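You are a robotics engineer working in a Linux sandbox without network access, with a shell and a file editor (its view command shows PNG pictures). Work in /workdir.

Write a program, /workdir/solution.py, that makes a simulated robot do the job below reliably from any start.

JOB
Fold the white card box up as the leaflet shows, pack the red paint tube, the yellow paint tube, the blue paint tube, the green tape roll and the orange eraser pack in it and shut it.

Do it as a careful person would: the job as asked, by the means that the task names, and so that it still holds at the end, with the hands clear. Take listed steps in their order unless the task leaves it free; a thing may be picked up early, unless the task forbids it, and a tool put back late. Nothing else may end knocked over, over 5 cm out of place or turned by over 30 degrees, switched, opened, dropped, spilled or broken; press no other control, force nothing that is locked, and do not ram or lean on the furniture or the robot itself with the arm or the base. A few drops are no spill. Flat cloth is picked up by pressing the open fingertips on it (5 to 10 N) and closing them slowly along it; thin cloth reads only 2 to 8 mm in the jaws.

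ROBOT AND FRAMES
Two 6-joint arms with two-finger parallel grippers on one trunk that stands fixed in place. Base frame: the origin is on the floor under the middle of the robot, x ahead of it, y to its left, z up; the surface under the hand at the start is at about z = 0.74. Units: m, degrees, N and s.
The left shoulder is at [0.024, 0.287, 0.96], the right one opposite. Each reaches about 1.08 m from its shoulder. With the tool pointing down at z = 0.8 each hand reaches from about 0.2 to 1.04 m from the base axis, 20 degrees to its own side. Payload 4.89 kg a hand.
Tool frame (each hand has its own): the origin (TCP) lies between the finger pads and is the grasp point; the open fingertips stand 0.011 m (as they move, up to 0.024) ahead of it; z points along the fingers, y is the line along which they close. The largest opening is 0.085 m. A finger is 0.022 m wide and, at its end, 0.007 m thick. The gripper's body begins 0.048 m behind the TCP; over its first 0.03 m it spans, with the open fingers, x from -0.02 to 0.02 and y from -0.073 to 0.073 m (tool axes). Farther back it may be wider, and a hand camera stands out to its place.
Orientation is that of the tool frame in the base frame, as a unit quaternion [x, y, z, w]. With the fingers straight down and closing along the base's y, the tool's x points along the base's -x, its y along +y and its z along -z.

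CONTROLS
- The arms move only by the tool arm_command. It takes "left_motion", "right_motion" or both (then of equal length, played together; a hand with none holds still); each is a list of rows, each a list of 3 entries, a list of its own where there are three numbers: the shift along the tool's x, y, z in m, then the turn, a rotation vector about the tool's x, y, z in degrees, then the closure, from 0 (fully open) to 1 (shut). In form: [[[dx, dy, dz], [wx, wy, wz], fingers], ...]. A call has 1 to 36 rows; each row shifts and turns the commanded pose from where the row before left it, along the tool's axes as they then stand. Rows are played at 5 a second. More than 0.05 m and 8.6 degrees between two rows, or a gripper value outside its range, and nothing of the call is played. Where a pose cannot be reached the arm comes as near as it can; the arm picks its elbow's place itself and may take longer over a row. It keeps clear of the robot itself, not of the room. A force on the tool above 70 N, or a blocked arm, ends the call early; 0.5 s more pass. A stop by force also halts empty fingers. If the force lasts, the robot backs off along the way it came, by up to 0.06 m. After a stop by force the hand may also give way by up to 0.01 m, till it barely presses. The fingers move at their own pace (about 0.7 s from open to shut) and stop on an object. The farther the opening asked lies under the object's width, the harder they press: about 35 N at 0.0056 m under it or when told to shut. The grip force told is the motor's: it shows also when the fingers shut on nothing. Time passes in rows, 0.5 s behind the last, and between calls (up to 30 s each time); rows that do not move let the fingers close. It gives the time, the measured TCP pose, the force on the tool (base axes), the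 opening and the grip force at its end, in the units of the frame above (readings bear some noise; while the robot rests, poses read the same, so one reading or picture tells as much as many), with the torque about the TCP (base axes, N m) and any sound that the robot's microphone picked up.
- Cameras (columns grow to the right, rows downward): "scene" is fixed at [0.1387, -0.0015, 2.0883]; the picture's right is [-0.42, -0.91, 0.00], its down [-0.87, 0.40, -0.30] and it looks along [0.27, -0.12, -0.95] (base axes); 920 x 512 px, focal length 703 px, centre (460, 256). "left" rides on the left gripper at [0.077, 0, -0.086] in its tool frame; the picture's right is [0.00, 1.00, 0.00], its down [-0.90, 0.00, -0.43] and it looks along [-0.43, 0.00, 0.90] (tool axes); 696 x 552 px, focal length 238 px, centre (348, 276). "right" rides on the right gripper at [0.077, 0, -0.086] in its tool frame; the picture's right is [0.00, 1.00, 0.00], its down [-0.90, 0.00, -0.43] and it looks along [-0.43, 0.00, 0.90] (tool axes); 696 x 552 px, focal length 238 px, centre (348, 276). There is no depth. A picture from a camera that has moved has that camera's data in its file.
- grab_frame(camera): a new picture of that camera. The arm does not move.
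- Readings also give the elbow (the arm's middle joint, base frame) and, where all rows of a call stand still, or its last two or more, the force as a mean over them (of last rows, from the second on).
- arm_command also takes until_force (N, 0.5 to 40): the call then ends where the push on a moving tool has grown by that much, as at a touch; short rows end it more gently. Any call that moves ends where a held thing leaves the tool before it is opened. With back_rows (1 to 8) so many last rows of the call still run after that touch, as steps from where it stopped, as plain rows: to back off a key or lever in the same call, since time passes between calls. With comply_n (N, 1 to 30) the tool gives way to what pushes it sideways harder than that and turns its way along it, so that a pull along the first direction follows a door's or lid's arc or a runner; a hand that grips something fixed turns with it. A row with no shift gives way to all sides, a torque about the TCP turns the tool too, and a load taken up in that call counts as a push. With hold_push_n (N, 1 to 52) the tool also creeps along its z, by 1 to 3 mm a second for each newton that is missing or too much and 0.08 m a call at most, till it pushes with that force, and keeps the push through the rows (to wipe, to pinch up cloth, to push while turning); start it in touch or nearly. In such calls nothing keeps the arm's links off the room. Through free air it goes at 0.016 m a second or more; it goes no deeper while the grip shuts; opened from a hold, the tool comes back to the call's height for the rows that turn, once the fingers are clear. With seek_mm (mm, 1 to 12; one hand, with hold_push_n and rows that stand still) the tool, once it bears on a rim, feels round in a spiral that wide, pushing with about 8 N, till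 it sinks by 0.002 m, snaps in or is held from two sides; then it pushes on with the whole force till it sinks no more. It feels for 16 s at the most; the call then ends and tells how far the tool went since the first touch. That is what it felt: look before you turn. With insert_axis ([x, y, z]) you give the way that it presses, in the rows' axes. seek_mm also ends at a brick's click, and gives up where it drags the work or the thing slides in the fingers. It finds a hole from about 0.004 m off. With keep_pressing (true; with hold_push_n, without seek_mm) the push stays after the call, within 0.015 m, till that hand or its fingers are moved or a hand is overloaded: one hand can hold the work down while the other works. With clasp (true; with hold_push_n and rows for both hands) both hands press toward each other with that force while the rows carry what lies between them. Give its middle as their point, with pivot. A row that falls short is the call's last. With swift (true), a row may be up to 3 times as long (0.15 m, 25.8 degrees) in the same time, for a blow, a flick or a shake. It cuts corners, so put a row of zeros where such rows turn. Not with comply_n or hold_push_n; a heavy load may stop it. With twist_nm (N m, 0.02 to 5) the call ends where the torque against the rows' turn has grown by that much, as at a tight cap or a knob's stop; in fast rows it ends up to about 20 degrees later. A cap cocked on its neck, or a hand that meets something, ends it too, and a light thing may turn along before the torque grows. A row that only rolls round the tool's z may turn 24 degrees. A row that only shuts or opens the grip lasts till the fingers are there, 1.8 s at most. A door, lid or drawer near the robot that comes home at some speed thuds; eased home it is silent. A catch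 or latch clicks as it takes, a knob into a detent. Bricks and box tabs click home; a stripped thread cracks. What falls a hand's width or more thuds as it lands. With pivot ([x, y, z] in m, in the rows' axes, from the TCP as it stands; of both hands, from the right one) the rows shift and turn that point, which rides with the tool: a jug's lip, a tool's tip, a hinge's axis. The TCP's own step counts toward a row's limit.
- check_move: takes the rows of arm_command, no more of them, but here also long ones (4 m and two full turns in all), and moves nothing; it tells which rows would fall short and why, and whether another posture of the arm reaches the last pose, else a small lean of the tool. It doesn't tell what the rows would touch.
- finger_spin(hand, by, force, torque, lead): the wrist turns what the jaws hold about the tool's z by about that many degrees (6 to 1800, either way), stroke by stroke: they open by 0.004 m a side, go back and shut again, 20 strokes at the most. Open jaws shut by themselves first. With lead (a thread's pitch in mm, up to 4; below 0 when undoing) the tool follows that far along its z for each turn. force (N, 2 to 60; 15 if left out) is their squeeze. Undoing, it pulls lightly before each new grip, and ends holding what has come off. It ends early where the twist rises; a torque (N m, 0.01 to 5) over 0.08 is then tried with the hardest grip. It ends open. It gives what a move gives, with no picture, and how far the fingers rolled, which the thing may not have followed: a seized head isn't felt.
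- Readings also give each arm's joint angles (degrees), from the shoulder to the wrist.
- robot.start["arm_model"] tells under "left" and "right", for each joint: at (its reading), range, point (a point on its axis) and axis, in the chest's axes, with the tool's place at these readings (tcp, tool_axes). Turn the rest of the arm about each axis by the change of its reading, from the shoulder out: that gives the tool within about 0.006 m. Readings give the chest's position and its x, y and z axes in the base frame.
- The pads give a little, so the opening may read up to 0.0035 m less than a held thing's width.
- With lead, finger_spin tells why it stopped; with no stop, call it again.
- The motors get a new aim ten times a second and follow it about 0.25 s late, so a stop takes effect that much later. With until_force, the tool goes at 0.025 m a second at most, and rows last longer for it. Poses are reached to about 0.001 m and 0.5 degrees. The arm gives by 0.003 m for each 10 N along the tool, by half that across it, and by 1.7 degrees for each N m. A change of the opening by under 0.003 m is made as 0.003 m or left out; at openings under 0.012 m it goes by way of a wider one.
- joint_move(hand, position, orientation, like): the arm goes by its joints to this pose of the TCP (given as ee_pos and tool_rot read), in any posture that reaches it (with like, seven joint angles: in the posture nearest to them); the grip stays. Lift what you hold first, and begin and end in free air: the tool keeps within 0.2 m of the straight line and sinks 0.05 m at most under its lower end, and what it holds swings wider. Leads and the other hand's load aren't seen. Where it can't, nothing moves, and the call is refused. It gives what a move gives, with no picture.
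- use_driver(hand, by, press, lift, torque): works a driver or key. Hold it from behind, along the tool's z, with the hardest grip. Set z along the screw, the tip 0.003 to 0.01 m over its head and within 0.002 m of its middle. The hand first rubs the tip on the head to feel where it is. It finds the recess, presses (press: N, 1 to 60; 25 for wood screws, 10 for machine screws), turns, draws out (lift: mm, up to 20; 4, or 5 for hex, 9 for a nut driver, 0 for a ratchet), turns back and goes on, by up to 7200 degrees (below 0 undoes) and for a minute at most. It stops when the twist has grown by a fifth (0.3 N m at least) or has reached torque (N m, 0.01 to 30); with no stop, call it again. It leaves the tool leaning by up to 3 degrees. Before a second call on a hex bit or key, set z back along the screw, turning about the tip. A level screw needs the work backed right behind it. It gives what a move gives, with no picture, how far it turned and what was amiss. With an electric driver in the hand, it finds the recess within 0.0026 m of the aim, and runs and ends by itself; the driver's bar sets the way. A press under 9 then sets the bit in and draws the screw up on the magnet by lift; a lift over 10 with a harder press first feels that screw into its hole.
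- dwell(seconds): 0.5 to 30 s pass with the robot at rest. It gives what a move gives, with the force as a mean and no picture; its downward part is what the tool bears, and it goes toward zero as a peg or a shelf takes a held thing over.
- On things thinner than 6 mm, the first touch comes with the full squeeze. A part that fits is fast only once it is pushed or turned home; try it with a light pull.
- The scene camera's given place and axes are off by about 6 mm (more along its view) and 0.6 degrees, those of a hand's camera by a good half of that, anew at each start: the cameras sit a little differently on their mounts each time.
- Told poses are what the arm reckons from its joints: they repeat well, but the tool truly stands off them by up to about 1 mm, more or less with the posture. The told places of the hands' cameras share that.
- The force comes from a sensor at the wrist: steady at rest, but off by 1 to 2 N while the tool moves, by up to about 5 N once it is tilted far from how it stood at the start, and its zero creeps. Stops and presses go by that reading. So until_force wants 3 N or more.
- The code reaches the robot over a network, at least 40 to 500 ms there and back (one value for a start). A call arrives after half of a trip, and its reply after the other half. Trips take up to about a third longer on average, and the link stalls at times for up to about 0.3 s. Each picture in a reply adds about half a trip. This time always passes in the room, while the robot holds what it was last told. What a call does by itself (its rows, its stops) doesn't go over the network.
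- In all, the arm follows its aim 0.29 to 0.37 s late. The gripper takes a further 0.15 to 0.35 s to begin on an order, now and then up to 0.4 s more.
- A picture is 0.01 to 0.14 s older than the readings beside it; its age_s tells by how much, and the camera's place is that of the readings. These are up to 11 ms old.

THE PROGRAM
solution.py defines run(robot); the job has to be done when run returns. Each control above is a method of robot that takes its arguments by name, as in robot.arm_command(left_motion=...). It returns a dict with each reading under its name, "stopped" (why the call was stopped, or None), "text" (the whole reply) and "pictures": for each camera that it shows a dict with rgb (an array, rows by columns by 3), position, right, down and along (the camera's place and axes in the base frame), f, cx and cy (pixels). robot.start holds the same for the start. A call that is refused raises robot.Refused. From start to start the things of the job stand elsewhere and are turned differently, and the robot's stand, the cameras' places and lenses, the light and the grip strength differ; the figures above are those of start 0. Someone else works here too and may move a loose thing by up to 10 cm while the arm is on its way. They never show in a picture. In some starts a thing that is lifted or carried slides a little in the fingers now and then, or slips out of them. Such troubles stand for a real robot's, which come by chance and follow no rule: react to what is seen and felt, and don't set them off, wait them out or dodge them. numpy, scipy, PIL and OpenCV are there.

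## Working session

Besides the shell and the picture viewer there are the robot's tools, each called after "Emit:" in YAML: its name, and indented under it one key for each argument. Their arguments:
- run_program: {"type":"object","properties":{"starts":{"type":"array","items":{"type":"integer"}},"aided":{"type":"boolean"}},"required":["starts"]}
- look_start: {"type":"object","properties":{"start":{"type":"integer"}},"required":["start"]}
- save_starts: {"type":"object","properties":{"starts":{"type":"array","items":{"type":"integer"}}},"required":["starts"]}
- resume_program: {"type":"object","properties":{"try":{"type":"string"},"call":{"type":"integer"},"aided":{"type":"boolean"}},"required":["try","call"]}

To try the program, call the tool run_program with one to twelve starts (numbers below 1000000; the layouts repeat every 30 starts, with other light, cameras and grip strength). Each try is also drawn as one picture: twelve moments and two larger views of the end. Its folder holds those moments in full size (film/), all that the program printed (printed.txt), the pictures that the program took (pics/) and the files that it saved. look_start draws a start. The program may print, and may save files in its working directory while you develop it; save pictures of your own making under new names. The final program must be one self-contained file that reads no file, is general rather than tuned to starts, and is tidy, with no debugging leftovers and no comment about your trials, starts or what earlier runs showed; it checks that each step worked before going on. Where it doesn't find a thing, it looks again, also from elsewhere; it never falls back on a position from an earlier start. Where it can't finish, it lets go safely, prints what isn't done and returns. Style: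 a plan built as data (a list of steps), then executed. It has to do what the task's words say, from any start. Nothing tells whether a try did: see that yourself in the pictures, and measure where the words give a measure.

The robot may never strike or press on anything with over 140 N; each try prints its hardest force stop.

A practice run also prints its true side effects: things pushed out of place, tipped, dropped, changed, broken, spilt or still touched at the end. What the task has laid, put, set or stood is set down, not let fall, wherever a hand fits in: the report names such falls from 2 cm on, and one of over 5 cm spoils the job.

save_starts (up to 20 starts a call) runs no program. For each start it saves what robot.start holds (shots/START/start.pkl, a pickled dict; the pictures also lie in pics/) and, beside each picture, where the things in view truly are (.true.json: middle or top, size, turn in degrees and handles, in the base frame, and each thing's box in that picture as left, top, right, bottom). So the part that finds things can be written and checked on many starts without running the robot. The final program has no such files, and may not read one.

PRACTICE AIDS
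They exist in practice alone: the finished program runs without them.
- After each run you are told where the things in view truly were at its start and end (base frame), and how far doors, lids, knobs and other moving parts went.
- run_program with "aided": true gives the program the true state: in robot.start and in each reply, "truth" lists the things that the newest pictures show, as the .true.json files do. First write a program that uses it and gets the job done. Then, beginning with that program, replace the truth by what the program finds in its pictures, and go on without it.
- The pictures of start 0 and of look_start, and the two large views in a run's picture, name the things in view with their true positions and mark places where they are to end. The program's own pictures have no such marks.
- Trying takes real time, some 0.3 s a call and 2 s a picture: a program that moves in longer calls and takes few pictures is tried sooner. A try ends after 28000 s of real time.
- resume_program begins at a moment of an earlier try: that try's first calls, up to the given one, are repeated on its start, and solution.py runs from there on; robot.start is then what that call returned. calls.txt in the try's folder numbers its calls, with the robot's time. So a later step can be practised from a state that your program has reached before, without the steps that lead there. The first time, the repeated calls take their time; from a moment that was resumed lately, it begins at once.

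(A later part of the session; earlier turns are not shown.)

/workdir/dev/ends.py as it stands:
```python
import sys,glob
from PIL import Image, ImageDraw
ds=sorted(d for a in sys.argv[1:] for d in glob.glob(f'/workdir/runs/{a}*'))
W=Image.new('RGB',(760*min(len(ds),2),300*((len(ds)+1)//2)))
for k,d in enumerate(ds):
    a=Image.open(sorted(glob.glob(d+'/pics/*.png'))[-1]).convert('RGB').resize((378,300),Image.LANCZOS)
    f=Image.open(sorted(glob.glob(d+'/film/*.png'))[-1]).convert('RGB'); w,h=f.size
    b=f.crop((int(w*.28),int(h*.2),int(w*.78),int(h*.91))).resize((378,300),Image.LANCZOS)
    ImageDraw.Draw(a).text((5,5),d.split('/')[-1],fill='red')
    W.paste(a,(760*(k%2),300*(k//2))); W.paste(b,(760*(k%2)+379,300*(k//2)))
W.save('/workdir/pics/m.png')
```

View /workdir/pics/m.png

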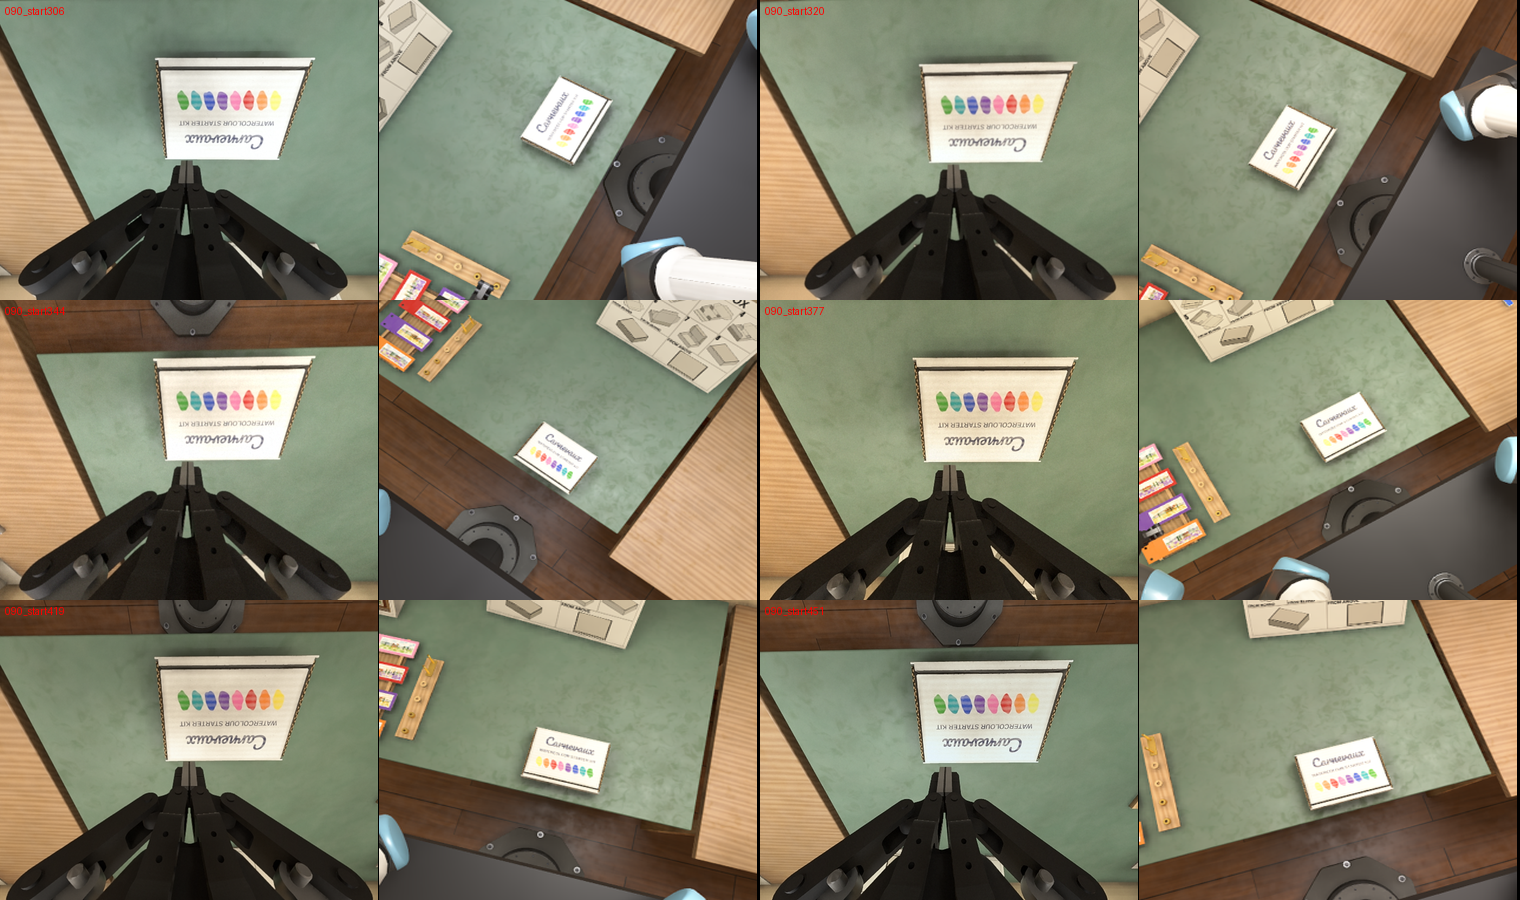

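```bash
cd /workdir; for r in 090_start320 090_start377; do echo == $r; ls runs/$r | head; cut -c1-200 runs/$r/calls.txt | sed -n 25,75p; done; cat dev/pp.py
```

```text
== 090_start320
calls.txt
film
film.png
pics
printed.txt
solution.py
25 50.3 s dwell
26 50.7 s grab_frame
27 52.5 s dwell
28 52.9 s grab_frame
29 60.2 s arm_command
30 61.8 s arm_command
31 63.3 s dwell
32 63.8 s grab_frame
33 65.8 s arm_command
34 67.2 s dwell
35 67.7 s grab_frame
36 69.6 s arm_command
37 73.9 s arm_command
38 76.6 s arm_command
39 78.0 s arm_command
40 79.7 s arm_command
41 83.6 s arm_command
42 85.1 s dwell
43 85.6 s grab_frame
44 87.5 s dwell
45 88.0 s grab_frame
46 95.2 s arm_command
47 96.7 s arm_command
48 98.2 s dwell
49 98.6 s grab_frame
50 100.7 s arm_command
51 102.1 s dwell
52 102.6 s grab_frame
53 104.5 s arm_command
54 108.9 s arm_command
55 111.8 s arm_command
56 113.5 s arm_command
57 115.0 s arm_command
58 118.7 s arm_command
59 121.9 s arm_command
60 123.4 s arm_command
61 125.0 s dwell
62 125.4 s grab_frame
63 129.8 s arm_command
64 131.3 s arm_command
65 132.8 s dwell
66 133.2 s grab_frame
67 135.1 s arm_command
68 136.6 s dwell
69 137.0 s grab_frame
70 138.7 s arm_command
71 143.1 s arm_command
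72 146.1 s arm_command
73 147.7 s arm_command
74 150.5 s arm_command
75 154.1 s arm_command
== 090_start377
calls.txt
film
film.png
pics
printed.txt
solution.py
25 39.7 s dwell
26 39.8 s grab_frame
27 41.0 s dwell
28 41.0 s grab_frame
29 47.5 s arm_command
30 48.6 s arm_command
31 49.7 s dwell
32 49.8 s grab_frame
33 51.1 s arm_command
34 52.1 s dwell
35 52.2 s grab_frame
36 53.3 s arm_command
37 57.3 s arm_command
38 59.7 s arm_command
39 60.6 s arm_command
40 62.0 s arm_command
41 65.3 s arm_command
42 66.4 s dwell
43 66.5 s grab_frame
44 67.7 s dwell
45 67.7 s grab_frame
46 75.7 s arm_command
47 76.8 s dwell
48 76.9 s grab_frame
49 78.6 s arm_command
50 80.2 s arm_command
51 81.2 s arm_command
52 82.2 s dwell
53 82.3 s grab_frame
54 84.1 s arm_command
55 85.5 s arm_command
56 86.9 s arm_command
57 90.4 s arm_command
58 92.4 s arm_command
59 96.9 s arm_command
60 100.5 s arm_command
61 107.1 s dwell
62 110.4 s arm_command
63 111.6 s dwell
64 113.1 s arm_command
65 116.4 s arm_command
66 117.5 s dwell
67 117.6 s grab_frame
68 119.0 s arm_command
69 121.0 s arm_command
70 122.9 s arm_command
71 123.9 s arm_command
72 126.8 s arm_command
73 127.9 s dwell
74 128.0 s grab_frame
75 132.2 s arm_command
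import sys,glob
from PIL import Image, ImageDraw
d=glob.glob(f'/workdir/runs/{sys.argv[1]}*')[0]; sc=float(sys.argv[2]); ns=sys.argv[3:]
w,h=int(696*sc),int(552*sc); c=min(len(ns),int(1700/w))
W=Image.new('RGB',(w*c,h*((len(ns)+c-1)//c)))
for k,n in enumerate(ns):
    f=glob.glob(f'{d}/pics/{int(n):03d}_*.png')[0]; a=Image.open(f).convert('RGB').resize((w,h),Image.LANCZOS)
    ImageDraw.Draw(a).text((5,5),f.split('/')[-1],fill='red'); W.paste(a,(w*(k%c),h*(k//c)))
W.save('/workdir/pics/m.png')
```

Emit:
run_program:
  starts: [480,519,561,594,626,643]

```text
start 480: the program ran to its end; ended at 916 s after 462 calls; force stops 0; side effects: none; picture: runs/091_start480/film.png
truly, at the start (base frame, m): white card box middle [0.572, -0.121, 0.741], turned 109.0 degrees; red paint tube middle [0.416, 0.236, 0.75], turned -162.0 degrees; white card box inside top [0.571, -0.122, 0.743], turned 109.0 degrees; yellow paint tube middle [0.447, 0.063, 0.75], turned 28.0 degrees; blue paint tube middle [0.575, 0.137, 0.75], turned -98.0 degrees; green tape roll middle [0.606, -0.315, 0.749], turned -80.0 degrees; orange eraser pack middle [0.457, -0.37, 0.749], turned 137.0 degrees; brass post bar middle [0.592, 0.312, 0.778], turned -90.0 degrees; leather washer middle [0.535, 0.312, 0.758], turned 90.0 degrees; white card box left side middle [0.612, -0.234, 0.741], turned to 0.0 degrees (shut 90.0, open 0.0); white card box left front ear middle [0.701, -0.202, 0.741], turned to -0.0 degrees (shut 90.0, open 0.0); white card box left back ear middle [0.526, -0.264, 0.741], turned to 0.0 degrees (shut 90.0, open 0.0); pink journal section middle [0.637, 0.455, 0.756], turned -90.0 degrees; leather washer middle [0.485, 0.312, 0.758], turned 90.0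 degrees; fittings board middle [0.495, 0.312, 0.749], turned -90.0 degrees; white card box right front ear middle [0.622, 0.022, 0.741], turned to -0.0 degrees (shut 90.0, open 0.0)
truly, at the end (base frame, m): white card box middle [0.453, -0.066, 0.741], turned -90.0 degrees; red paint tube middle [0.457, 0.0, 0.753], turned 180.0 degrees; white card box inside top [0.455, -0.066, 0.743], turned -90.0 degrees; yellow paint tube middle [0.452, -0.039, 0.753], turned 1.0 degrees; blue paint tube middle [0.454, -0.128, 0.753], turned 1.0 degrees; green tape roll middle [0.49, -0.081, 0.752], turned 16.0 degrees; orange eraser pack middle [0.431, -0.081, 0.752], turned -90.0 degrees; orange journal section middle [0.373, 0.455, 0.756], turned -90.0 degrees; purple journal section middle [0.461, 0.455, 0.756], turned -90.0 degrees; drying rest middle [0.505, 0.455, 0.747], turned -90.0 degrees; red journal section middle [0.549, 0.455, 0.756], turned -90.0 degrees; black back cover middle [0.38, 0.68, 0.756], turned -90.0 degrees; brass thumb nut middle [0.385, 0.312, 0.754], turned 90.0 degrees; brass thumb nut middle [0.435, 0.312, 0.754], turned 90.0 degrees; drying rest middle [0.38, 0.68, 0.747], turned -90.0 degrees; leather washer middle [0.485, 0.312, 0.758], turned 90.0 degrees
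truly, parts that move: white card box left side turns from 90 (shut) to 0 (open) degrees: 0 at the start, 0 to 149.5 on the way, 90.4 at the end; white card box left front ear turns from 90 (shut) to 0 (open) degrees: -0 at the start, -39.7 to 151.9 on the way, 89.6 at the end; white card box left back ear turns from 90 (shut) to 0 (open) degrees: 0 at the start, -39.6 to 159.1 on the way, 89.5 at the end; white card box right front ear turns from 90 (shut) to 0 (open) degrees: -0 at the start, -45.1 to 154.7 on the way, 89.6 at the end; white card box back wall turns from 90 (shut) to 0 (open) degrees: -0 at the start, -0 to 90.7 on the way, 87.3 at the end; white card box front wall turns from 90 (shut) to 0 (open) degrees: -0 at the start, -0 to 92.4 on the way, 89.4 at the end; white card box wall top turns from 90 (shut) to 0 (open) degrees: -0 at the start, -0 to 98.3 on the way, 91.8 at the end; white card box right side turns from 90 (shut) to 0 (open) degrees: 0 at the start, 0 to 150.7 on the way, 90.3 at the end

start 519: the program ran to its end; ended at 1087 s after 559 calls; force stops 0; side effects: none; picture: runs/091_start519/film.png
truly, at the start (base frame, m): white card box middle [0.645, 0.111, 0.742], turned 64.0 degrees; red paint tube middle [0.451, 0.425, 0.75], turned -160.0 degrees; white card box inside top [0.644, 0.112, 0.743], turned 64.0 degrees; yellow paint tube middle [0.648, 0.396, 0.75], turned -62.0 degrees; blue paint tube middle [0.691, 0.294, 0.75], turned 36.0 degrees; green tape roll middle [0.666, -0.131, 0.749], turned -89.0 degrees; orange eraser pack middle [0.511, -0.125, 0.749], turned -29.0 degrees; white card box left front ear middle [0.679, -0.037, 0.742], turned to 0.0 degrees (shut 90.0, open 0.0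); white card box left side middle [0.594, 0.004, 0.742], turned to 0.0 degrees (shut 90.0, open 0.0); white card box front wall middle [0.728, 0.072, 0.742], turned to -0.0 degrees (shut 90.0, open 0.0); white card box wall top middle [0.751, 0.06, 0.742], turned to -0.0 degrees (shut 90.0, open 0.0); white card box inner wall middle [0.774, 0.05, 0.742], turned to -0.0 degrees (shut 90.0, open 0.0); leather washer middle [0.635, 0.512, 0.758], turned 90.0 degrees; leather washer middle [0.585, 0.512, 0.758], turned 90.0 degrees; white card box left back ear middle [0.512, 0.043, 0.742], turned to 0.0 degrees (shut 90.0, open 0.0); brass post bar middle [0.692, 0.512, 0.778], turned -90.0 degrees
truly, at the end (base frame, m): white card box middle [0.48, 0.054, 0.741], turned -89.0 degrees; red paint tube middle [0.482, 0.12, 0.753], turned -179.0 degrees; white card box inside top [0.482, 0.054, 0.743], turned -89.0 degrees; yellow paint tube middle [0.477, 0.082, 0.753], turned 1.0 degrees; blue paint tube middle [0.48, -0.008, 0.753], turned 0.0 degrees; green tape roll middle [0.518, 0.036, 0.752], turned -11.0 degrees; orange eraser pack middle [0.458, 0.035, 0.752], turned 91.0 degrees; brass thumb nut middle [0.485, 0.512, 0.754], turned 90.0 degrees; brass thumb nut middle [0.535, 0.512, 0.754], turned 90.0 degrees; orange journal section middle [0.473, 0.655, 0.756], turned -90.0 degrees; leather washer middle [0.585, 0.512, 0.758], turned 90.0 degrees; fittings board middle [0.595, 0.512, 0.749], turned -90.0 degrees; purple journal section middle [0.561, 0.655, 0.756], turned -90.0 degrees; leather washer middle [0.635, 0.512, 0.758], turned 90.0 degrees; drying rest middle [0.605, 0.655, 0.747], turned -90.0 degrees; brass post bar middle [0.692, 0.512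, 0.778], turned -90.0 degrees
truly, parts that move: white card box left front ear turns from 90 (shut) to 0 (open) degrees: 0 at the start, -45.9 to 154.1 on the way, 89.6 at the end; white card box left side turns from 90 (shut) to 0 (open) degrees: 0 at the start, 0 to 150.9 on the way, 90.8 at the end; white card box front wall turns from 90 (shut) to 0 (open) degrees: -0 at the start, -0 to 92.5 on the way, 89.4 at the end; white card box wall top turns from 90 (shut) to 0 (open) degrees: -0 at the start, -0 to 98.2 on the way, 92.7 at the end; white card box inner wall turns from 90 (shut) to 0 (open) degrees: -0 at the start, -1.3 to 104.5 on the way, 86.4 at the end; white card box left back ear turns from 90 (shut) to 0 (open) degrees: 0 at the start, -45.9 to 162 on the way, 89.4 at the end; white card box right lid wing turns from 90 (shut) to 0 (open) degrees: 0 at the start, 0 to 163.4 on the way, 96.1 at the end; white card box right back ear turns from 90 (shut) to 0 (open) degrees: 0 at the start, -35.9 to 157.6 on the way, 89.4 at the end
pack the yellow paint tube: the yellow paint tube slipped out
pack the yellow paint tube: the yellow paint tube slipped out
pack the yellow paint tube: the yellow paint tube slipped out
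pack the orange eraser pack: the orange eraser pack slipped out

start 561: the program ran to its end; ended at 1027 s after 504 calls; force stops 0; side effects: none; picture: runs/091_start561/film.png
truly, at the start (base frame, m): white card box middle [0.641, 0.149, 0.741], turned 18.0 degrees; red paint tube middle [0.343, 0.23, 0.75], turned -96.0 degrees; white card box inside top [0.64, 0.151, 0.743], turned 18.0 degrees; yellow paint tube middle [0.403, 0.101, 0.75], turned -122.0 degrees; blue paint tube middle [0.391, 0.323, 0.75], turned 158.0 degrees; green tape roll middle [0.375, -0.126, 0.749], turned -55.0 degrees; orange eraser pack middle [0.477, -0.071, 0.749], turned -170.0 degrees; leather washer middle [0.485, 0.462, 0.758], turned 90.0 degrees; leather washer middle [0.535, 0.462, 0.758], turned 90.0 degrees; brass thumb nut middle [0.435, 0.462, 0.754], turned 90.0 degrees; brass post bar middle [0.592, 0.462, 0.778], turned -90.0 degrees; fittings board middle [0.495, 0.462, 0.749], turned -90.0 degrees; white card box lid flap middle [0.562, 0.397, 0.742], turned to 0.0 degrees (shut 90.0, open 0.0); brass thumb nut middle [0.385, 0.462, 0.754], turned 90.0 degrees; white card box left lid wing middle [0.482, 0.289, 0.742], turned to 0.0 degrees (shut 90.0, open 0.0); white card box lid middle [0.587, 0.319, 0.742], turned to -0.0 degrees (shut 90.0, open 0.0)
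truly, at the end (base frame, m): white card box middle [0.45, 0.033, 0.741], turned -90.0 degrees; red paint tube middle [0.454, 0.096, 0.753], turned 178.0 degrees; white card box inside top [0.452, 0.033, 0.743], turned -90.0 degrees; yellow paint tube middle [0.456, 0.06, 0.753], turned -180.0 degrees; blue paint tube middle [0.454, -0.029, 0.753], turned -180.0 degrees; green tape roll middle [0.489, 0.016, 0.752], turned 20.0 degrees; orange eraser pack middle [0.428, 0.014, 0.752], turned -89.0 degrees; brass thumb nut middle [0.385, 0.462, 0.754], turned 90.0 degrees; brass thumb nut middle [0.435, 0.462, 0.754], turned 90.0 degrees; leather washer middle [0.485, 0.462, 0.758], turned 90.0 degrees; orange journal section middle [0.373, 0.605, 0.756], turned -90.0 degrees; purple journal section middle [0.461, 0.605, 0.756], turned -90.0 degrees; fittings board middle [0.495, 0.462, 0.749], turned -90.0 degrees; leather washer middle [0.535, 0.463, 0.758], turned 90.0 degrees; drying rest middle [0.505, 0.605, 0.747], turned -90.0 degrees; red journal section middle [0.549, 0.605, 0.756], turned -90.0 degrees
truly, parts that move: white card box lid flap turns from 90 (shut) to 0 (open) degrees: 0 at the start, -2.5 to 101.5 on the way, 85.7 at the end; white card box left lid wing turns from 90 (shut) to 0 (open) degrees: 0 at the start, 0 to 165.8 on the way, 97.9 at the end; white card box lid turns from 90 (shut) to 0 (open) degrees: -0 at the start, -0 to 93.9 on the way, 93.9 at the end; white card box back wall turns from 90 (shut) to 0 (open) degrees: 0 at the start, 0 to 90.6 on the way, 87.3 at the end; white card box left back ear turns from 90 (shut) to 0 (open) degrees: 0 at the start, -48.7 to 159.5 on the way, 89.4 at the end; white card box right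 lid wing turns from 90 (shut) to 0 (open) degrees: 0 at the start, 0 to 164.5 on the way, 96.9 at the end; white card box front wall turns from 90 (shut) to 0 (open) degrees: -0 at the start, -0 to 91.8 on the way, 89.4 at the end; white card box wall top turns from 90 (shut) to 0 (open) degrees: -0 at the start, -0 to 97.8 on the way, 93.9 at the end

start 594: the program ran to its end; ended at 789 s after 406 calls; force stops 0; side effects: none; picture: runs/091_start594/film.png
truly, at the start (base frame, m): white card box middle [0.639, 0.029, 0.741], turned -12.0 degrees; red paint tube middle [0.453, 0.307, 0.75], turned 36.0 degrees; white card box inside top [0.64, 0.03, 0.743], turned -12.0 degrees; yellow paint tube middle [0.503, 0.427, 0.75], turned -25.0 degrees; blue paint tube middle [0.61, 0.401, 0.75], turned -136.0 degrees; green tape roll middle [0.453, -0.136, 0.749], turned -76.0 degrees; orange eraser pack middle [0.556, -0.201, 0.749], turned 110.0 degrees; white card box inner wall middle [0.61, -0.111, 0.741], turned to 0.0 degrees (shut 90.0, open 0.0); leather washer middle [0.585, 0.512, 0.758], turned 90.0 degrees; white card box wall top middle [0.615, -0.086, 0.741], turned to -0.0 degrees (shut 90.0, open 0.0); leather washer middle [0.635, 0.512, 0.758], turned 90.0 degrees; brass thumb nut middle [0.535, 0.512, 0.754], turned 90.0 degrees; fittings board middle [0.595, 0.512, 0.749], turned -90.0 degrees; white card box front wall middle [0.62, -0.061, 0.741], turned to -0.0 degrees (shut 90.0, open 0.0); white card box lid flap middle [0.693, 0.283, 0.741], turned to 0.0 degrees (shut 90.0, open 0.0); white card box left lid wing middle [0.57, 0.229, 0.741], turned to 0.0 degrees (shut 90.0, open 0.0)
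truly, at the end (base frame, m): white card box middle [0.482, 0.061, 0.741], turned -90.0 degrees; red paint tube middle [0.482, 0.127, 0.753], turned -1.0 degrees; white card box inside top [0.483, 0.061, 0.743], turned -90.0 degrees; yellow paint tube middle [0.481, 0.089, 0.753], turned 1.0 degrees; blue paint tube middle [0.487, 0.0, 0.753], turned 178.0 degrees; green tape roll middle [0.52, 0.044, 0.752], turned 0.0 degrees; orange eraser pack middle [0.46, 0.044, 0.752], turned -91.0 degrees; brass thumb nut middle [0.485, 0.512, 0.754], turned 90.0 degrees; brass thumb nut middle [0.535, 0.512, 0.754], turned 90.0 degrees; orange journal section middle [0.473, 0.655, 0.756], turned -90.0 degrees; leather washer middle [0.585, 0.512, 0.758], turned 90.0 degrees; fittings board middle [0.595, 0.512, 0.749], turned -90.0 degrees; purple journal section middle [0.561, 0.655, 0.756], turned -90.0 degrees; leather washer middle [0.635, 0.512, 0.758], turned 90.0 degrees; drying rest middle [0.605, 0.655, 0.747], turned -90.0 degrees; brass post bar middle [0.692, 0.512, 0.778], turned -90.0 degrees
truly, parts that move: white card box inner wall turns from 90 (shut) to 0 (open) degrees: 0 at the start, -1.3 to 109.3 on the way, 86.7 at the end; white card box wall top turns from 90 (shut) to 0 (open) degrees: -0 at the start, -0 to 98.1 on the way, 92.4 at the end; white card box front wall turns from 90 (shut) to 0 (open) degrees: -0 at the start, -0 to 92.4 on the way, 89.4 at the end; white card box lid flap turns from 90 (shut) to 0 (open) degrees: 0 at the start, -3 to 101.9 on the way, 85.5 at the end; white card box left lid wing turns from 90 (shut) to 0 (open) degrees: 0 at the start, 0 to 165.1 on the way, 96.9 at the end; white card box left back ear turns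 from 90 (shut) to 0 (open) degrees: 0 at the start, -43.1 to 158.5 on the way, 89.4 at the end; white card box lid turns from 90 (shut) to 0 (open) degrees: -0 at the start, -0 to 94.1 on the way, 94.1 at the end; white card box left front ear turns from 90 (shut) to 0 (open) degrees: -0 at the start, -43.1 to 151.5 on the way, 89.6 at the end

start 626: the program ran to its end; ended at 855 s after 443 calls; force stops 0; side effects: none; picture: runs/091_start626/film.png
truly, at the start (base frame, m): white card box middle [0.678, 0.05, 0.741], turned -91.0 degrees; red paint tube middle [0.53, 0.396, 0.75], turned 13.0 degrees; white card box inside top [0.68, 0.05, 0.743], turned -91.0 degrees; yellow paint tube middle [0.719, 0.25, 0.75], turned -174.0 degrees; blue paint tube middle [0.764, 0.363, 0.75], turned 119.0 degrees; green tape roll middle [0.514, -0.141, 0.749], turned 37.0 degrees; orange eraser pack middle [0.625, -0.223, 0.749], turned 156.0 degrees; brass thumb nut middle [0.535, 0.462, 0.754], turned 90.0 degrees; brass thumb nut middle [0.585, 0.462, 0.754], turned 90.0 degrees; leather washer middle [0.635, 0.462, 0.758], turned 90.0 degrees; fittings board middle [0.645, 0.462, 0.749], turned -90.0 degrees; leather washer middle [0.685, 0.462, 0.758], turned 90.0 degrees; white card box right front ear middle [0.582, -0.068, 0.741], turned to -0.0 degrees (shut 90.0, open 0.0); brass post bar middle [0.742, 0.462, 0.778], turned -90.0 degrees; white card box right side middle [0.677, -0.07, 0.741], turned to 0.0 degrees (shut 90.0, open 0.0); white card box wall top middle [0.561, 0.051, 0.741], turned to -0.0 degrees (shut 90.0, open 0.0)
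truly, at the end (base frame, m): white card box middle [0.53, 0.027, 0.741], turned -90.0 degrees; red paint tube middle [0.528, 0.094, 0.753], turned 0.0 degrees; white card box inside top [0.531, 0.027, 0.743], turned -90.0 degrees; yellow paint tube middle [0.533, 0.055, 0.753], turned -180.0 degrees; blue paint tube middle [0.535, -0.035, 0.753], turned -178.0 degrees; green tape roll middle [0.571, 0.012, 0.752], turned 117.0 degrees; orange eraser pack middle [0.508, 0.011, 0.752], turned -89.0 degrees; brass thumb nut middle [0.535, 0.462, 0.754], turned 90.0 degrees; orange journal section middle [0.523, 0.605, 0.756], turned -90.0 degrees; brass thumb nut middle [0.585, 0.462, 0.754], turned 90.0 degrees; leather washer middle [0.635, 0.462, 0.758], turned 90.0 degrees; purple journal section middle [0.611, 0.605, 0.756], turned -90.0 degrees; fittings board middle [0.645, 0.462, 0.749], turned -90.0 degrees; leather washer middle [0.685, 0.462, 0.758], turned 90.0 degrees; drying rest middle [0.655, 0.605, 0.747], turned -90.0 degrees; red journal section middle [0.699, 0.605, 0.756], turned -90.0 degrees
truly, parts that move: white card box right front ear turns from 90 (shut) to 0 (open) degrees: -0 at the start, -37.4 to 151.4 on the way, 89.6 at the end; white card box right side turns from 90 (shut) to 0 (open) degrees: 0 at the start, 0 to 148.8 on the way, 89.3 at the end; white card box wall top turns from 90 (shut) to 0 (open) degrees: -0 at the start, -0 to 98.3 on the way, 89.8 at the end; white card box left front ear turns from 90 (shut) to 0 (open) degrees: -0 at the start, -42.5 to 153.4 on the way, 89.6 at the end; white card box left side turns from 90 (shut) to 0 (open) degrees: 0 at the start, 0 to 150.1 on the way, 89.2 at the end; white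 card box front wall turns from 90 (shut) to 0 (open) degrees: -0 at the start, -0 to 92.2 on the way, 89.3 at the end; white card box back wall turns from 90 (shut) to 0 (open) degrees: -0 at the start, -0.1 to 90.7 on the way, 88.5 at the end; white card box inner wall turns from 90 (shut) to 0 (open) degrees: 0 at the start, -1.2 to 107 on the way, 89.3 at the end
The green tape roll shows neither in the box nor on the table.

start 643: the program ran to its end; ended at 972 s after 426 calls; force stops 0; side effects: none; picture: runs/091_start643/film.png
truly, at the start (base frame, m): white card box middle [0.511, -0.004, 0.741], turned -94.0 degrees; red paint tube middle [0.638, 0.181, 0.75], turned 157.0 degrees; white card box inside top [0.512, -0.004, 0.743], turned -94.0 degrees; yellow paint tube middle [0.404, 0.292, 0.75], turned 119.0 degrees; blue paint tube middle [0.637, 0.34, 0.75], turned -8.0 degrees; green tape roll middle [0.477, -0.246, 0.749], turned 87.0 degrees; orange eraser pack middle [0.399, -0.174, 0.749], turned -151.0 degrees; brass post bar middle [0.642, 0.462, 0.778], turned -90.0 degrees; leather washer middle [0.585, 0.462, 0.758], turned 90.0 degrees; leather washer middle [0.535, 0.462, 0.758], turned 90.0 degrees; white card box right back ear middle [0.593, -0.13, 0.741], turned to 0.0 degrees (shut 90.0, open 0.0); fittings board middle [0.545, 0.462, 0.749], turned -90.0 degrees; white card box right lid wing middle [0.683, -0.127, 0.741], turned to 0.0 degrees (shut 90.0, open 0.0); white card box right side middle [0.502, -0.123, 0.741], turned to 0.0 degrees (shut 90.0, open 0.0); brass thumb nut middle [0.485, 0.462, 0.754], turned 90.0 degrees; white card box back wall middle [0.602, -0.011, 0.741], turned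 to -0.0 degrees (shut 90.0, open 0.0)
truly, at the end (base frame, m): white card box middle [0.45, 0.038, 0.742], turned -90.0 degrees; red paint tube middle [0.449, 0.104, 0.753], turned -180.0 degrees; white card box inside top [0.451, 0.038, 0.743], turned -90.0 degrees; yellow paint tube middle [0.454, 0.066, 0.753], turned 180.0 degrees; blue paint tube middle [0.449, -0.024, 0.753], turned 1.0 degrees; green tape roll middle [0.489, 0.021, 0.752], turned 169.0 degrees; orange eraser pack middle [0.428, 0.021, 0.752], turned -91.0 degrees; brass thumb nut middle [0.435, 0.462, 0.754], turned 90.0 degrees; brass thumb nut middle [0.485, 0.462, 0.754], turned 90.0 degrees; orange journal section middle [0.423, 0.605, 0.756], turned -90.0 degrees; leather washer middle [0.535, 0.462, 0.758], turned 90.0 degrees; purple journal section middle [0.511, 0.605, 0.756], turned -90.0 degrees; fittings board middle [0.545, 0.462, 0.749], turned -90.0 degrees; leather washer middle [0.585, 0.462, 0.758], turned 90.0 degrees; drying rest middle [0.555, 0.605, 0.747], turned -90.0 degrees; red journal section middle [0.599, 0.605, 0.756], turned -90.0 degrees
truly, parts that move: white card box right back ear turns from 90 (shut) to 0 (open) degrees: 0 at the start, -45.7 to 157.2 on the way, 89.4 at the end; white card box right lid wing turns from 90 (shut) to 0 (open) degrees: 0 at the start, 0 to 164.4 on the way, 97 at the end; white card box right side turns from 90 (shut) to 0 (open) degrees: 0 at the start, 0 to 150.9 on the way, 90.4 at the end; white card box back wall turns from 90 (shut) to 0 (open) degrees: -0 at the start, -0.1 to 90.2 on the way, 87.4 at the end; white card box left side turns from 90 (shut) to 0 (open) degrees: 0 at the start, 0 to 151.3 on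 the way, 90.7 at the end; white card box right front ear turns from 90 (shut) to 0 (open) degrees: -0 at the start, -45.8 to 150.9 on the way, 89.6 at the end; white card box front wall turns from 90 (shut) to 0 (open) degrees: -0 at the start, -0 to 91.9 on the way, 89.4 at the end; white card box wall top turns from 90 (shut) to 0 (open) degrees: -0 at the start, -0 to 97.7 on the way, 94.9 at the end
```

```bash
cd /workdir; python3 dev/ends.py 091; for r in runs/09[01]_start*; do echo == $r; cat $r/printed.txt | cut -c1-200; done; ls runs/090_start320/pics | sed -n 10,22p;  ls runs/090_start377/pics | sed -n 10,22p
```

```text
== runs/090_start306
== runs/090_start320
clear the way for folding: the blue paint tube is not between the fingers
== runs/090_start344
== runs/090_start377
clear the way for folding: the green tape roll is not between the fingers
== runs/090_start419
== runs/090_start451
== runs/091_start480
== runs/091_start519
pack the yellow paint tube: the yellow paint tube slipped out
pack the yellow paint tube: the yellow paint tube slipped out
pack the yellow paint tube: the yellow paint tube slipped out
pack the orange eraser pack: the orange eraser pack slipped out
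== runs/091_start561
== runs/091_start594
== runs/091_start626
The green tape roll shows neither in the box nor on the table.
== runs/091_start643
006_right.png
010_left.json
010_left.png
014_left.json
014_left.png
018_left.json
018_left.png
022_right.json
022_right.png
026_right.json
026_right.png
030_right.json
030_right.png
006_right.png
009_left.json
009_left.png
013_left.json
013_left.png
017_left.json
017_left.png
021_right.json
021_right.png
025_right.json
025_right.png
028_right.json
028_right.png
```

View /workdir/pics/m.png

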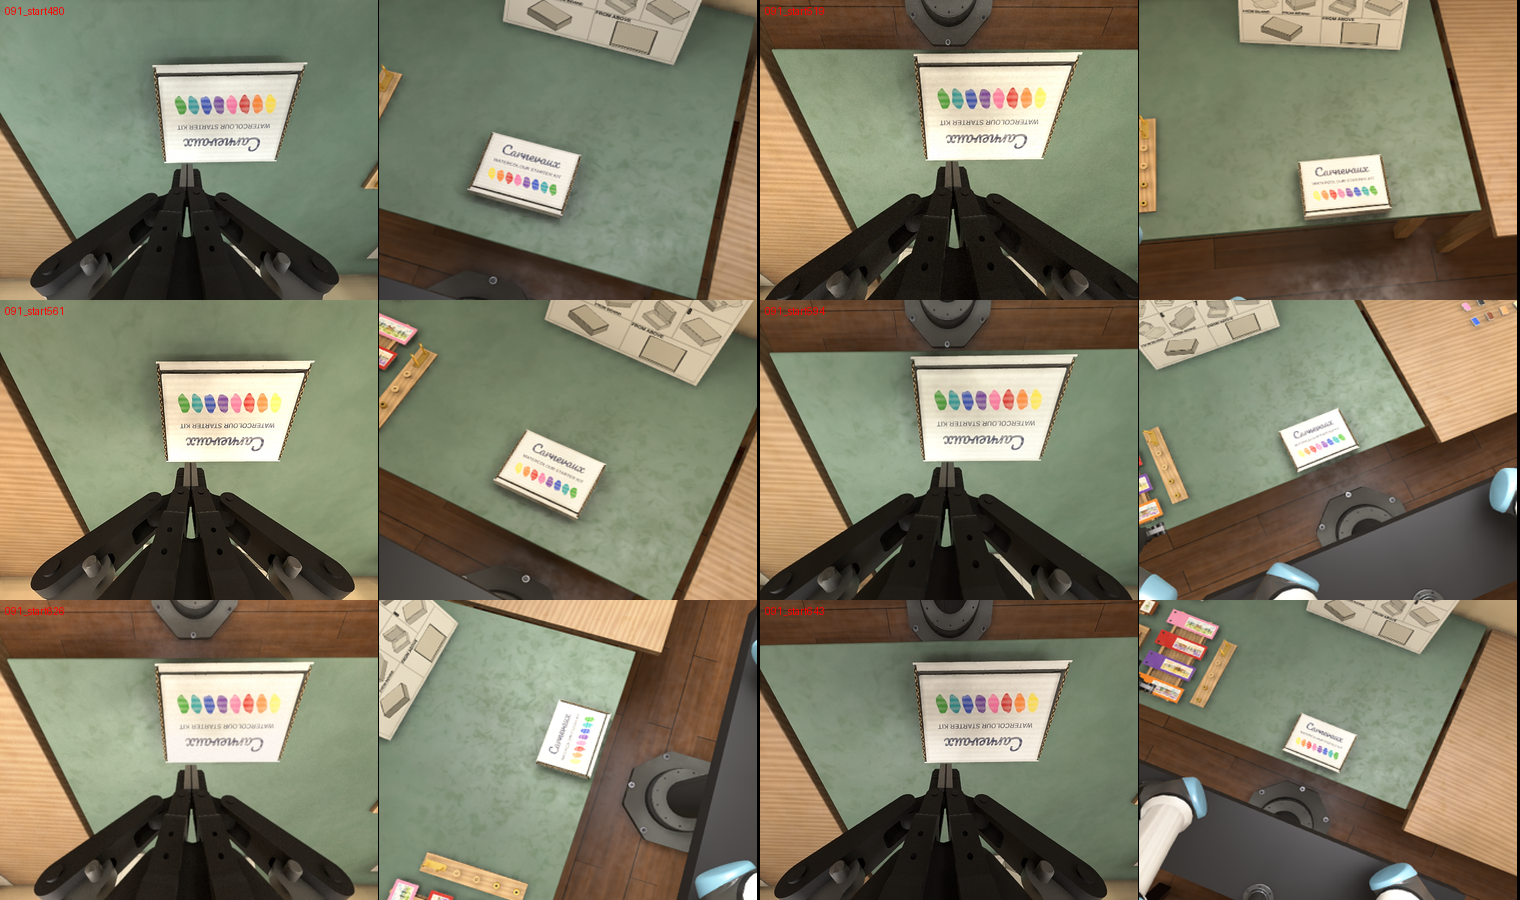

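```bash
cd /workdir; ls runs/091_start519/pics/*.png | xargs -n1 basename | tr '\n' ' '; echo; ls runs/091_start626/pics/*.png | xargs -n1 basename | tail -30| tr '\n' ' '; echo; ls runs/090_start320/pics/*.png | xargs -n1 basename | head -22| tr '\n' ' '; echo; ls runs/090_start377/pics/*.png | xargs -n1 basename | head -22| tr '\n' ' '; echo; awk '$1>=380' runs/091_start519/calls.txt | awk '{printf "%s:%s%s ", $1,$2,substr($4,1,1)}'
```

```text
000_left.png 000_right.png 000_scene.png 003_left.png 006_right.png 010_left.png 013_left.png 017_left.png 021_right.png 025_right.png 028_right.png 032_left.png 034_right.png 039_left.png 043_left.png 056_left.png 061_right.png 065_right.png 078_right.png 083_right.png 086_right.png 098_right.png 102_left.png 107_left.png 125_left.png 133_left.png 137_right.png 142_right.png 164_right.png 173_right.png 178_left.png 183_left.png 190_left.png 199_left.png 203_right.png 209_right.png 225_right.png 246_left.png 248_right.png 251_left.png 260_left.png 263_right.png 268_right.png 308_left.png 313_left.png 346_left.png 349_left.png 358_left.png 364_left.png 370_left.png 373_left.png 382_left.png 385_left.png 387_right.png 392_left.png 395_left.png 405_left.png 408_left.png 410_right.png 414_left.png 418_left.png 427_left.png 430_left.png 432_right.png 436_left.png 439_left.png 449_left.png 455_left.png 459_left.png 462_left.png 464_right.png 468_left.png 472_left.png 481_left.png 487_left.png 491_left.png 494_left.png 496_right.png 501_right.png 504_right.png 513_right.png 519_right.png 523_left.png 526_left.png 529_right.png 533_right.png 536_right.png 547_left.png 550_left.png 552_right.png 556_right.png 559_right.png 569_right.png 575_right.png 579_left.png 582_left.png 586_right.png 589_right.png 594_right.png 613_right.png 
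341_left.png 344_left.png 354_left.png 360_left.png 365_left.png 368_left.png 378_left.png 384_left.png 389_right.png 392_right.png 402_right.png 408_right.png 413_right.png 416_right.png 426_right.png 432_right.png 436_left.png 439_left.png 442_left.png 446_left.png 450_left.png 452_right.png 455_left.png 457_right.png 460_left.png 462_right.png 465_right.png 468_right.png 473_right.png 493_right.png 
000_left.png 000_right.png 000_scene.png 004_left.png 006_right.png 010_left.png 014_left.png 018_left.png 022_right.png 026_right.png 030_right.png 034_left.png 036_right.png 041_left.png 045_left.png 056_left.png 058_right.png 063_left.png 067_left.png 080_left.png 085_right.png 088_right.png 
000_left.png 000_right.png 000_scene.png 003_left.png 006_right.png 009_left.png 013_left.png 017_left.png 021_right.png 025_right.png 028_right.png 032_left.png 034_right.png 039_right.png 042_right.png 053_left.png 055_right.png 059_right.png 065_right.png 084_right.png 093_right.png 096_left.png 
380:778.0g 381:779.4d 382:779.6g 383:784.3a 384:785.5a 385:786.7d 386:786.9g 387:788.4a 388:789.6d 389:789.8g 390:791.2a 391:795.3a 392:797.7a 393:799.1a 394:800.7a 395:802.0a 396:804.0a 397:805.2d 398:805.4g 399:806.8a 400:811.5a 401:814.3a 402:815.5a 403:816.7d 404:816.9g 405:818.8a 406:820.6a 407:821.8d 408:822.0g 409:825.6a 410:826.8d 411:827.0g 412:828.4d 413:828.6g 414:834.0a 415:835.2a 416:836.4d 417:836.6g 418:838.1a 419:839.3d 420:839.5g 421:840.9a 422:845.0a 423:847.4a 424:848.8a 425:851.3a 426:852.5a 427:854.9a 428:856.1d 429:856.3g 430:857.7a 431:862.5a 432:865.3a 433:866.5a 434:867.7d 435:867.9g 436:869.7a 437:871.5a 438:872.7d 439:872.9g 440:876.5a 441:877.7d 442:877.9g 443:879.3d 444:879.5g 445:883.6a 446:884.9a 447:886.1d 448:886.3g 449:887.7a 450:888.9d 451:889.1g 452:890.3a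 453:894.4a 454:897.2a 455:898.6a 456:901.5a 457:902.7a 458:904.7a 459:905.9d 460:906.1g 461:907.5a 462:912.2a 463:915.1a 464:916.3a 465:917.5d 466:917.6g 467:919.3a 468:922.9a 469:924.1d 470:924.2g 471:927.9a 472:929.1d 473:929.3g 474:930.6d 475:930.8g 476:936.1a 477:937.3a 478:938.5d 479:938.7g 480:940.2a 481:941.4d 482:941.6g 483:942.9a 484:947.0a 485:949.6a 486:951.0a 487:952.9a 488:953.9a 489:954.9a 490:956.5a 491:960.0a 492:961.1d 493:961.3g 494:965.0a 495:966.2d 496:966.3g 497:967.7d 498:967.9g 499:972.4a 500:973.6a 501:974.8d 502:975.0g 503:976.5a 504:977.7d 505:977.9g 506:979.2a 507:983.3a 508:985.9a 509:987.3a 510:990.6a 511:991.8a 512:993.8a 513:995.0d 514:995.2g 515:996.6a 516:1001.3a 517:1004.1a 518:1005.4a 519:1006.6d 520:1006.7g 521:1008.5a 522:1012.0a 523:1013.1d 524:1013.3g 525:1015.2a 526:1016.4d 527:1016.6g 528:1018.5a 529:1022.5a 530:1023.7d 531:1023.9g 532:1027.7a 533:1028.9d 534:1029.1g 535:1030.8a 536:1032.4a 537:1033.4a 538:1034.6d 539:1034.8g 540:1036.1a 541:1038.5a 542:1043.7a 543:1047.5a 544:1049.6a 545:1052.4a 546:1054.0a 547:1056.6a 548:1058.2a 549:1059.4a 550:1066.1d 551:1068.3a 552:1069.9a 553:1071.8a 554:1075.4a 555:1081.1d 556:1082.3d 557:1082.4g 558:1083.9a 559:1087.3a xargs: basename: terminated by signal 13
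xargs: basename: terminated by signal 13
```

```bash
cd /workdir; python3 dev/pp.py 091_start519 0.6 370 373 382 392 395 405 414 418 427 436 439 449; cp pics/m.png pics/m1.png; python3 dev/pp.py 091_start626 0.6 413 416 426 432 436 439 442 446; cp pics/m.png pics/m2.png;  python3 dev/pp.py 090_start320 0.6 41 45 56 63; cp pics/m.png pics/m3.png; python3 dev/pp.py 090_start377 0.6 34 39 42 55; cp pics/m.png pics/m4.png; python3 -c "
from PIL import Image
a=[Image.open(f'/workdir/pics/m{i}.png') for i in (2,3,4)]
W=Image.new('RGB',(a[0].width,sum(i.height for i in a))); y=0
for i in a: W.paste(i,(0,y)); y+=i.height
W.save('/workdir/pics/m2.png')"
```

```text
(no output)
```

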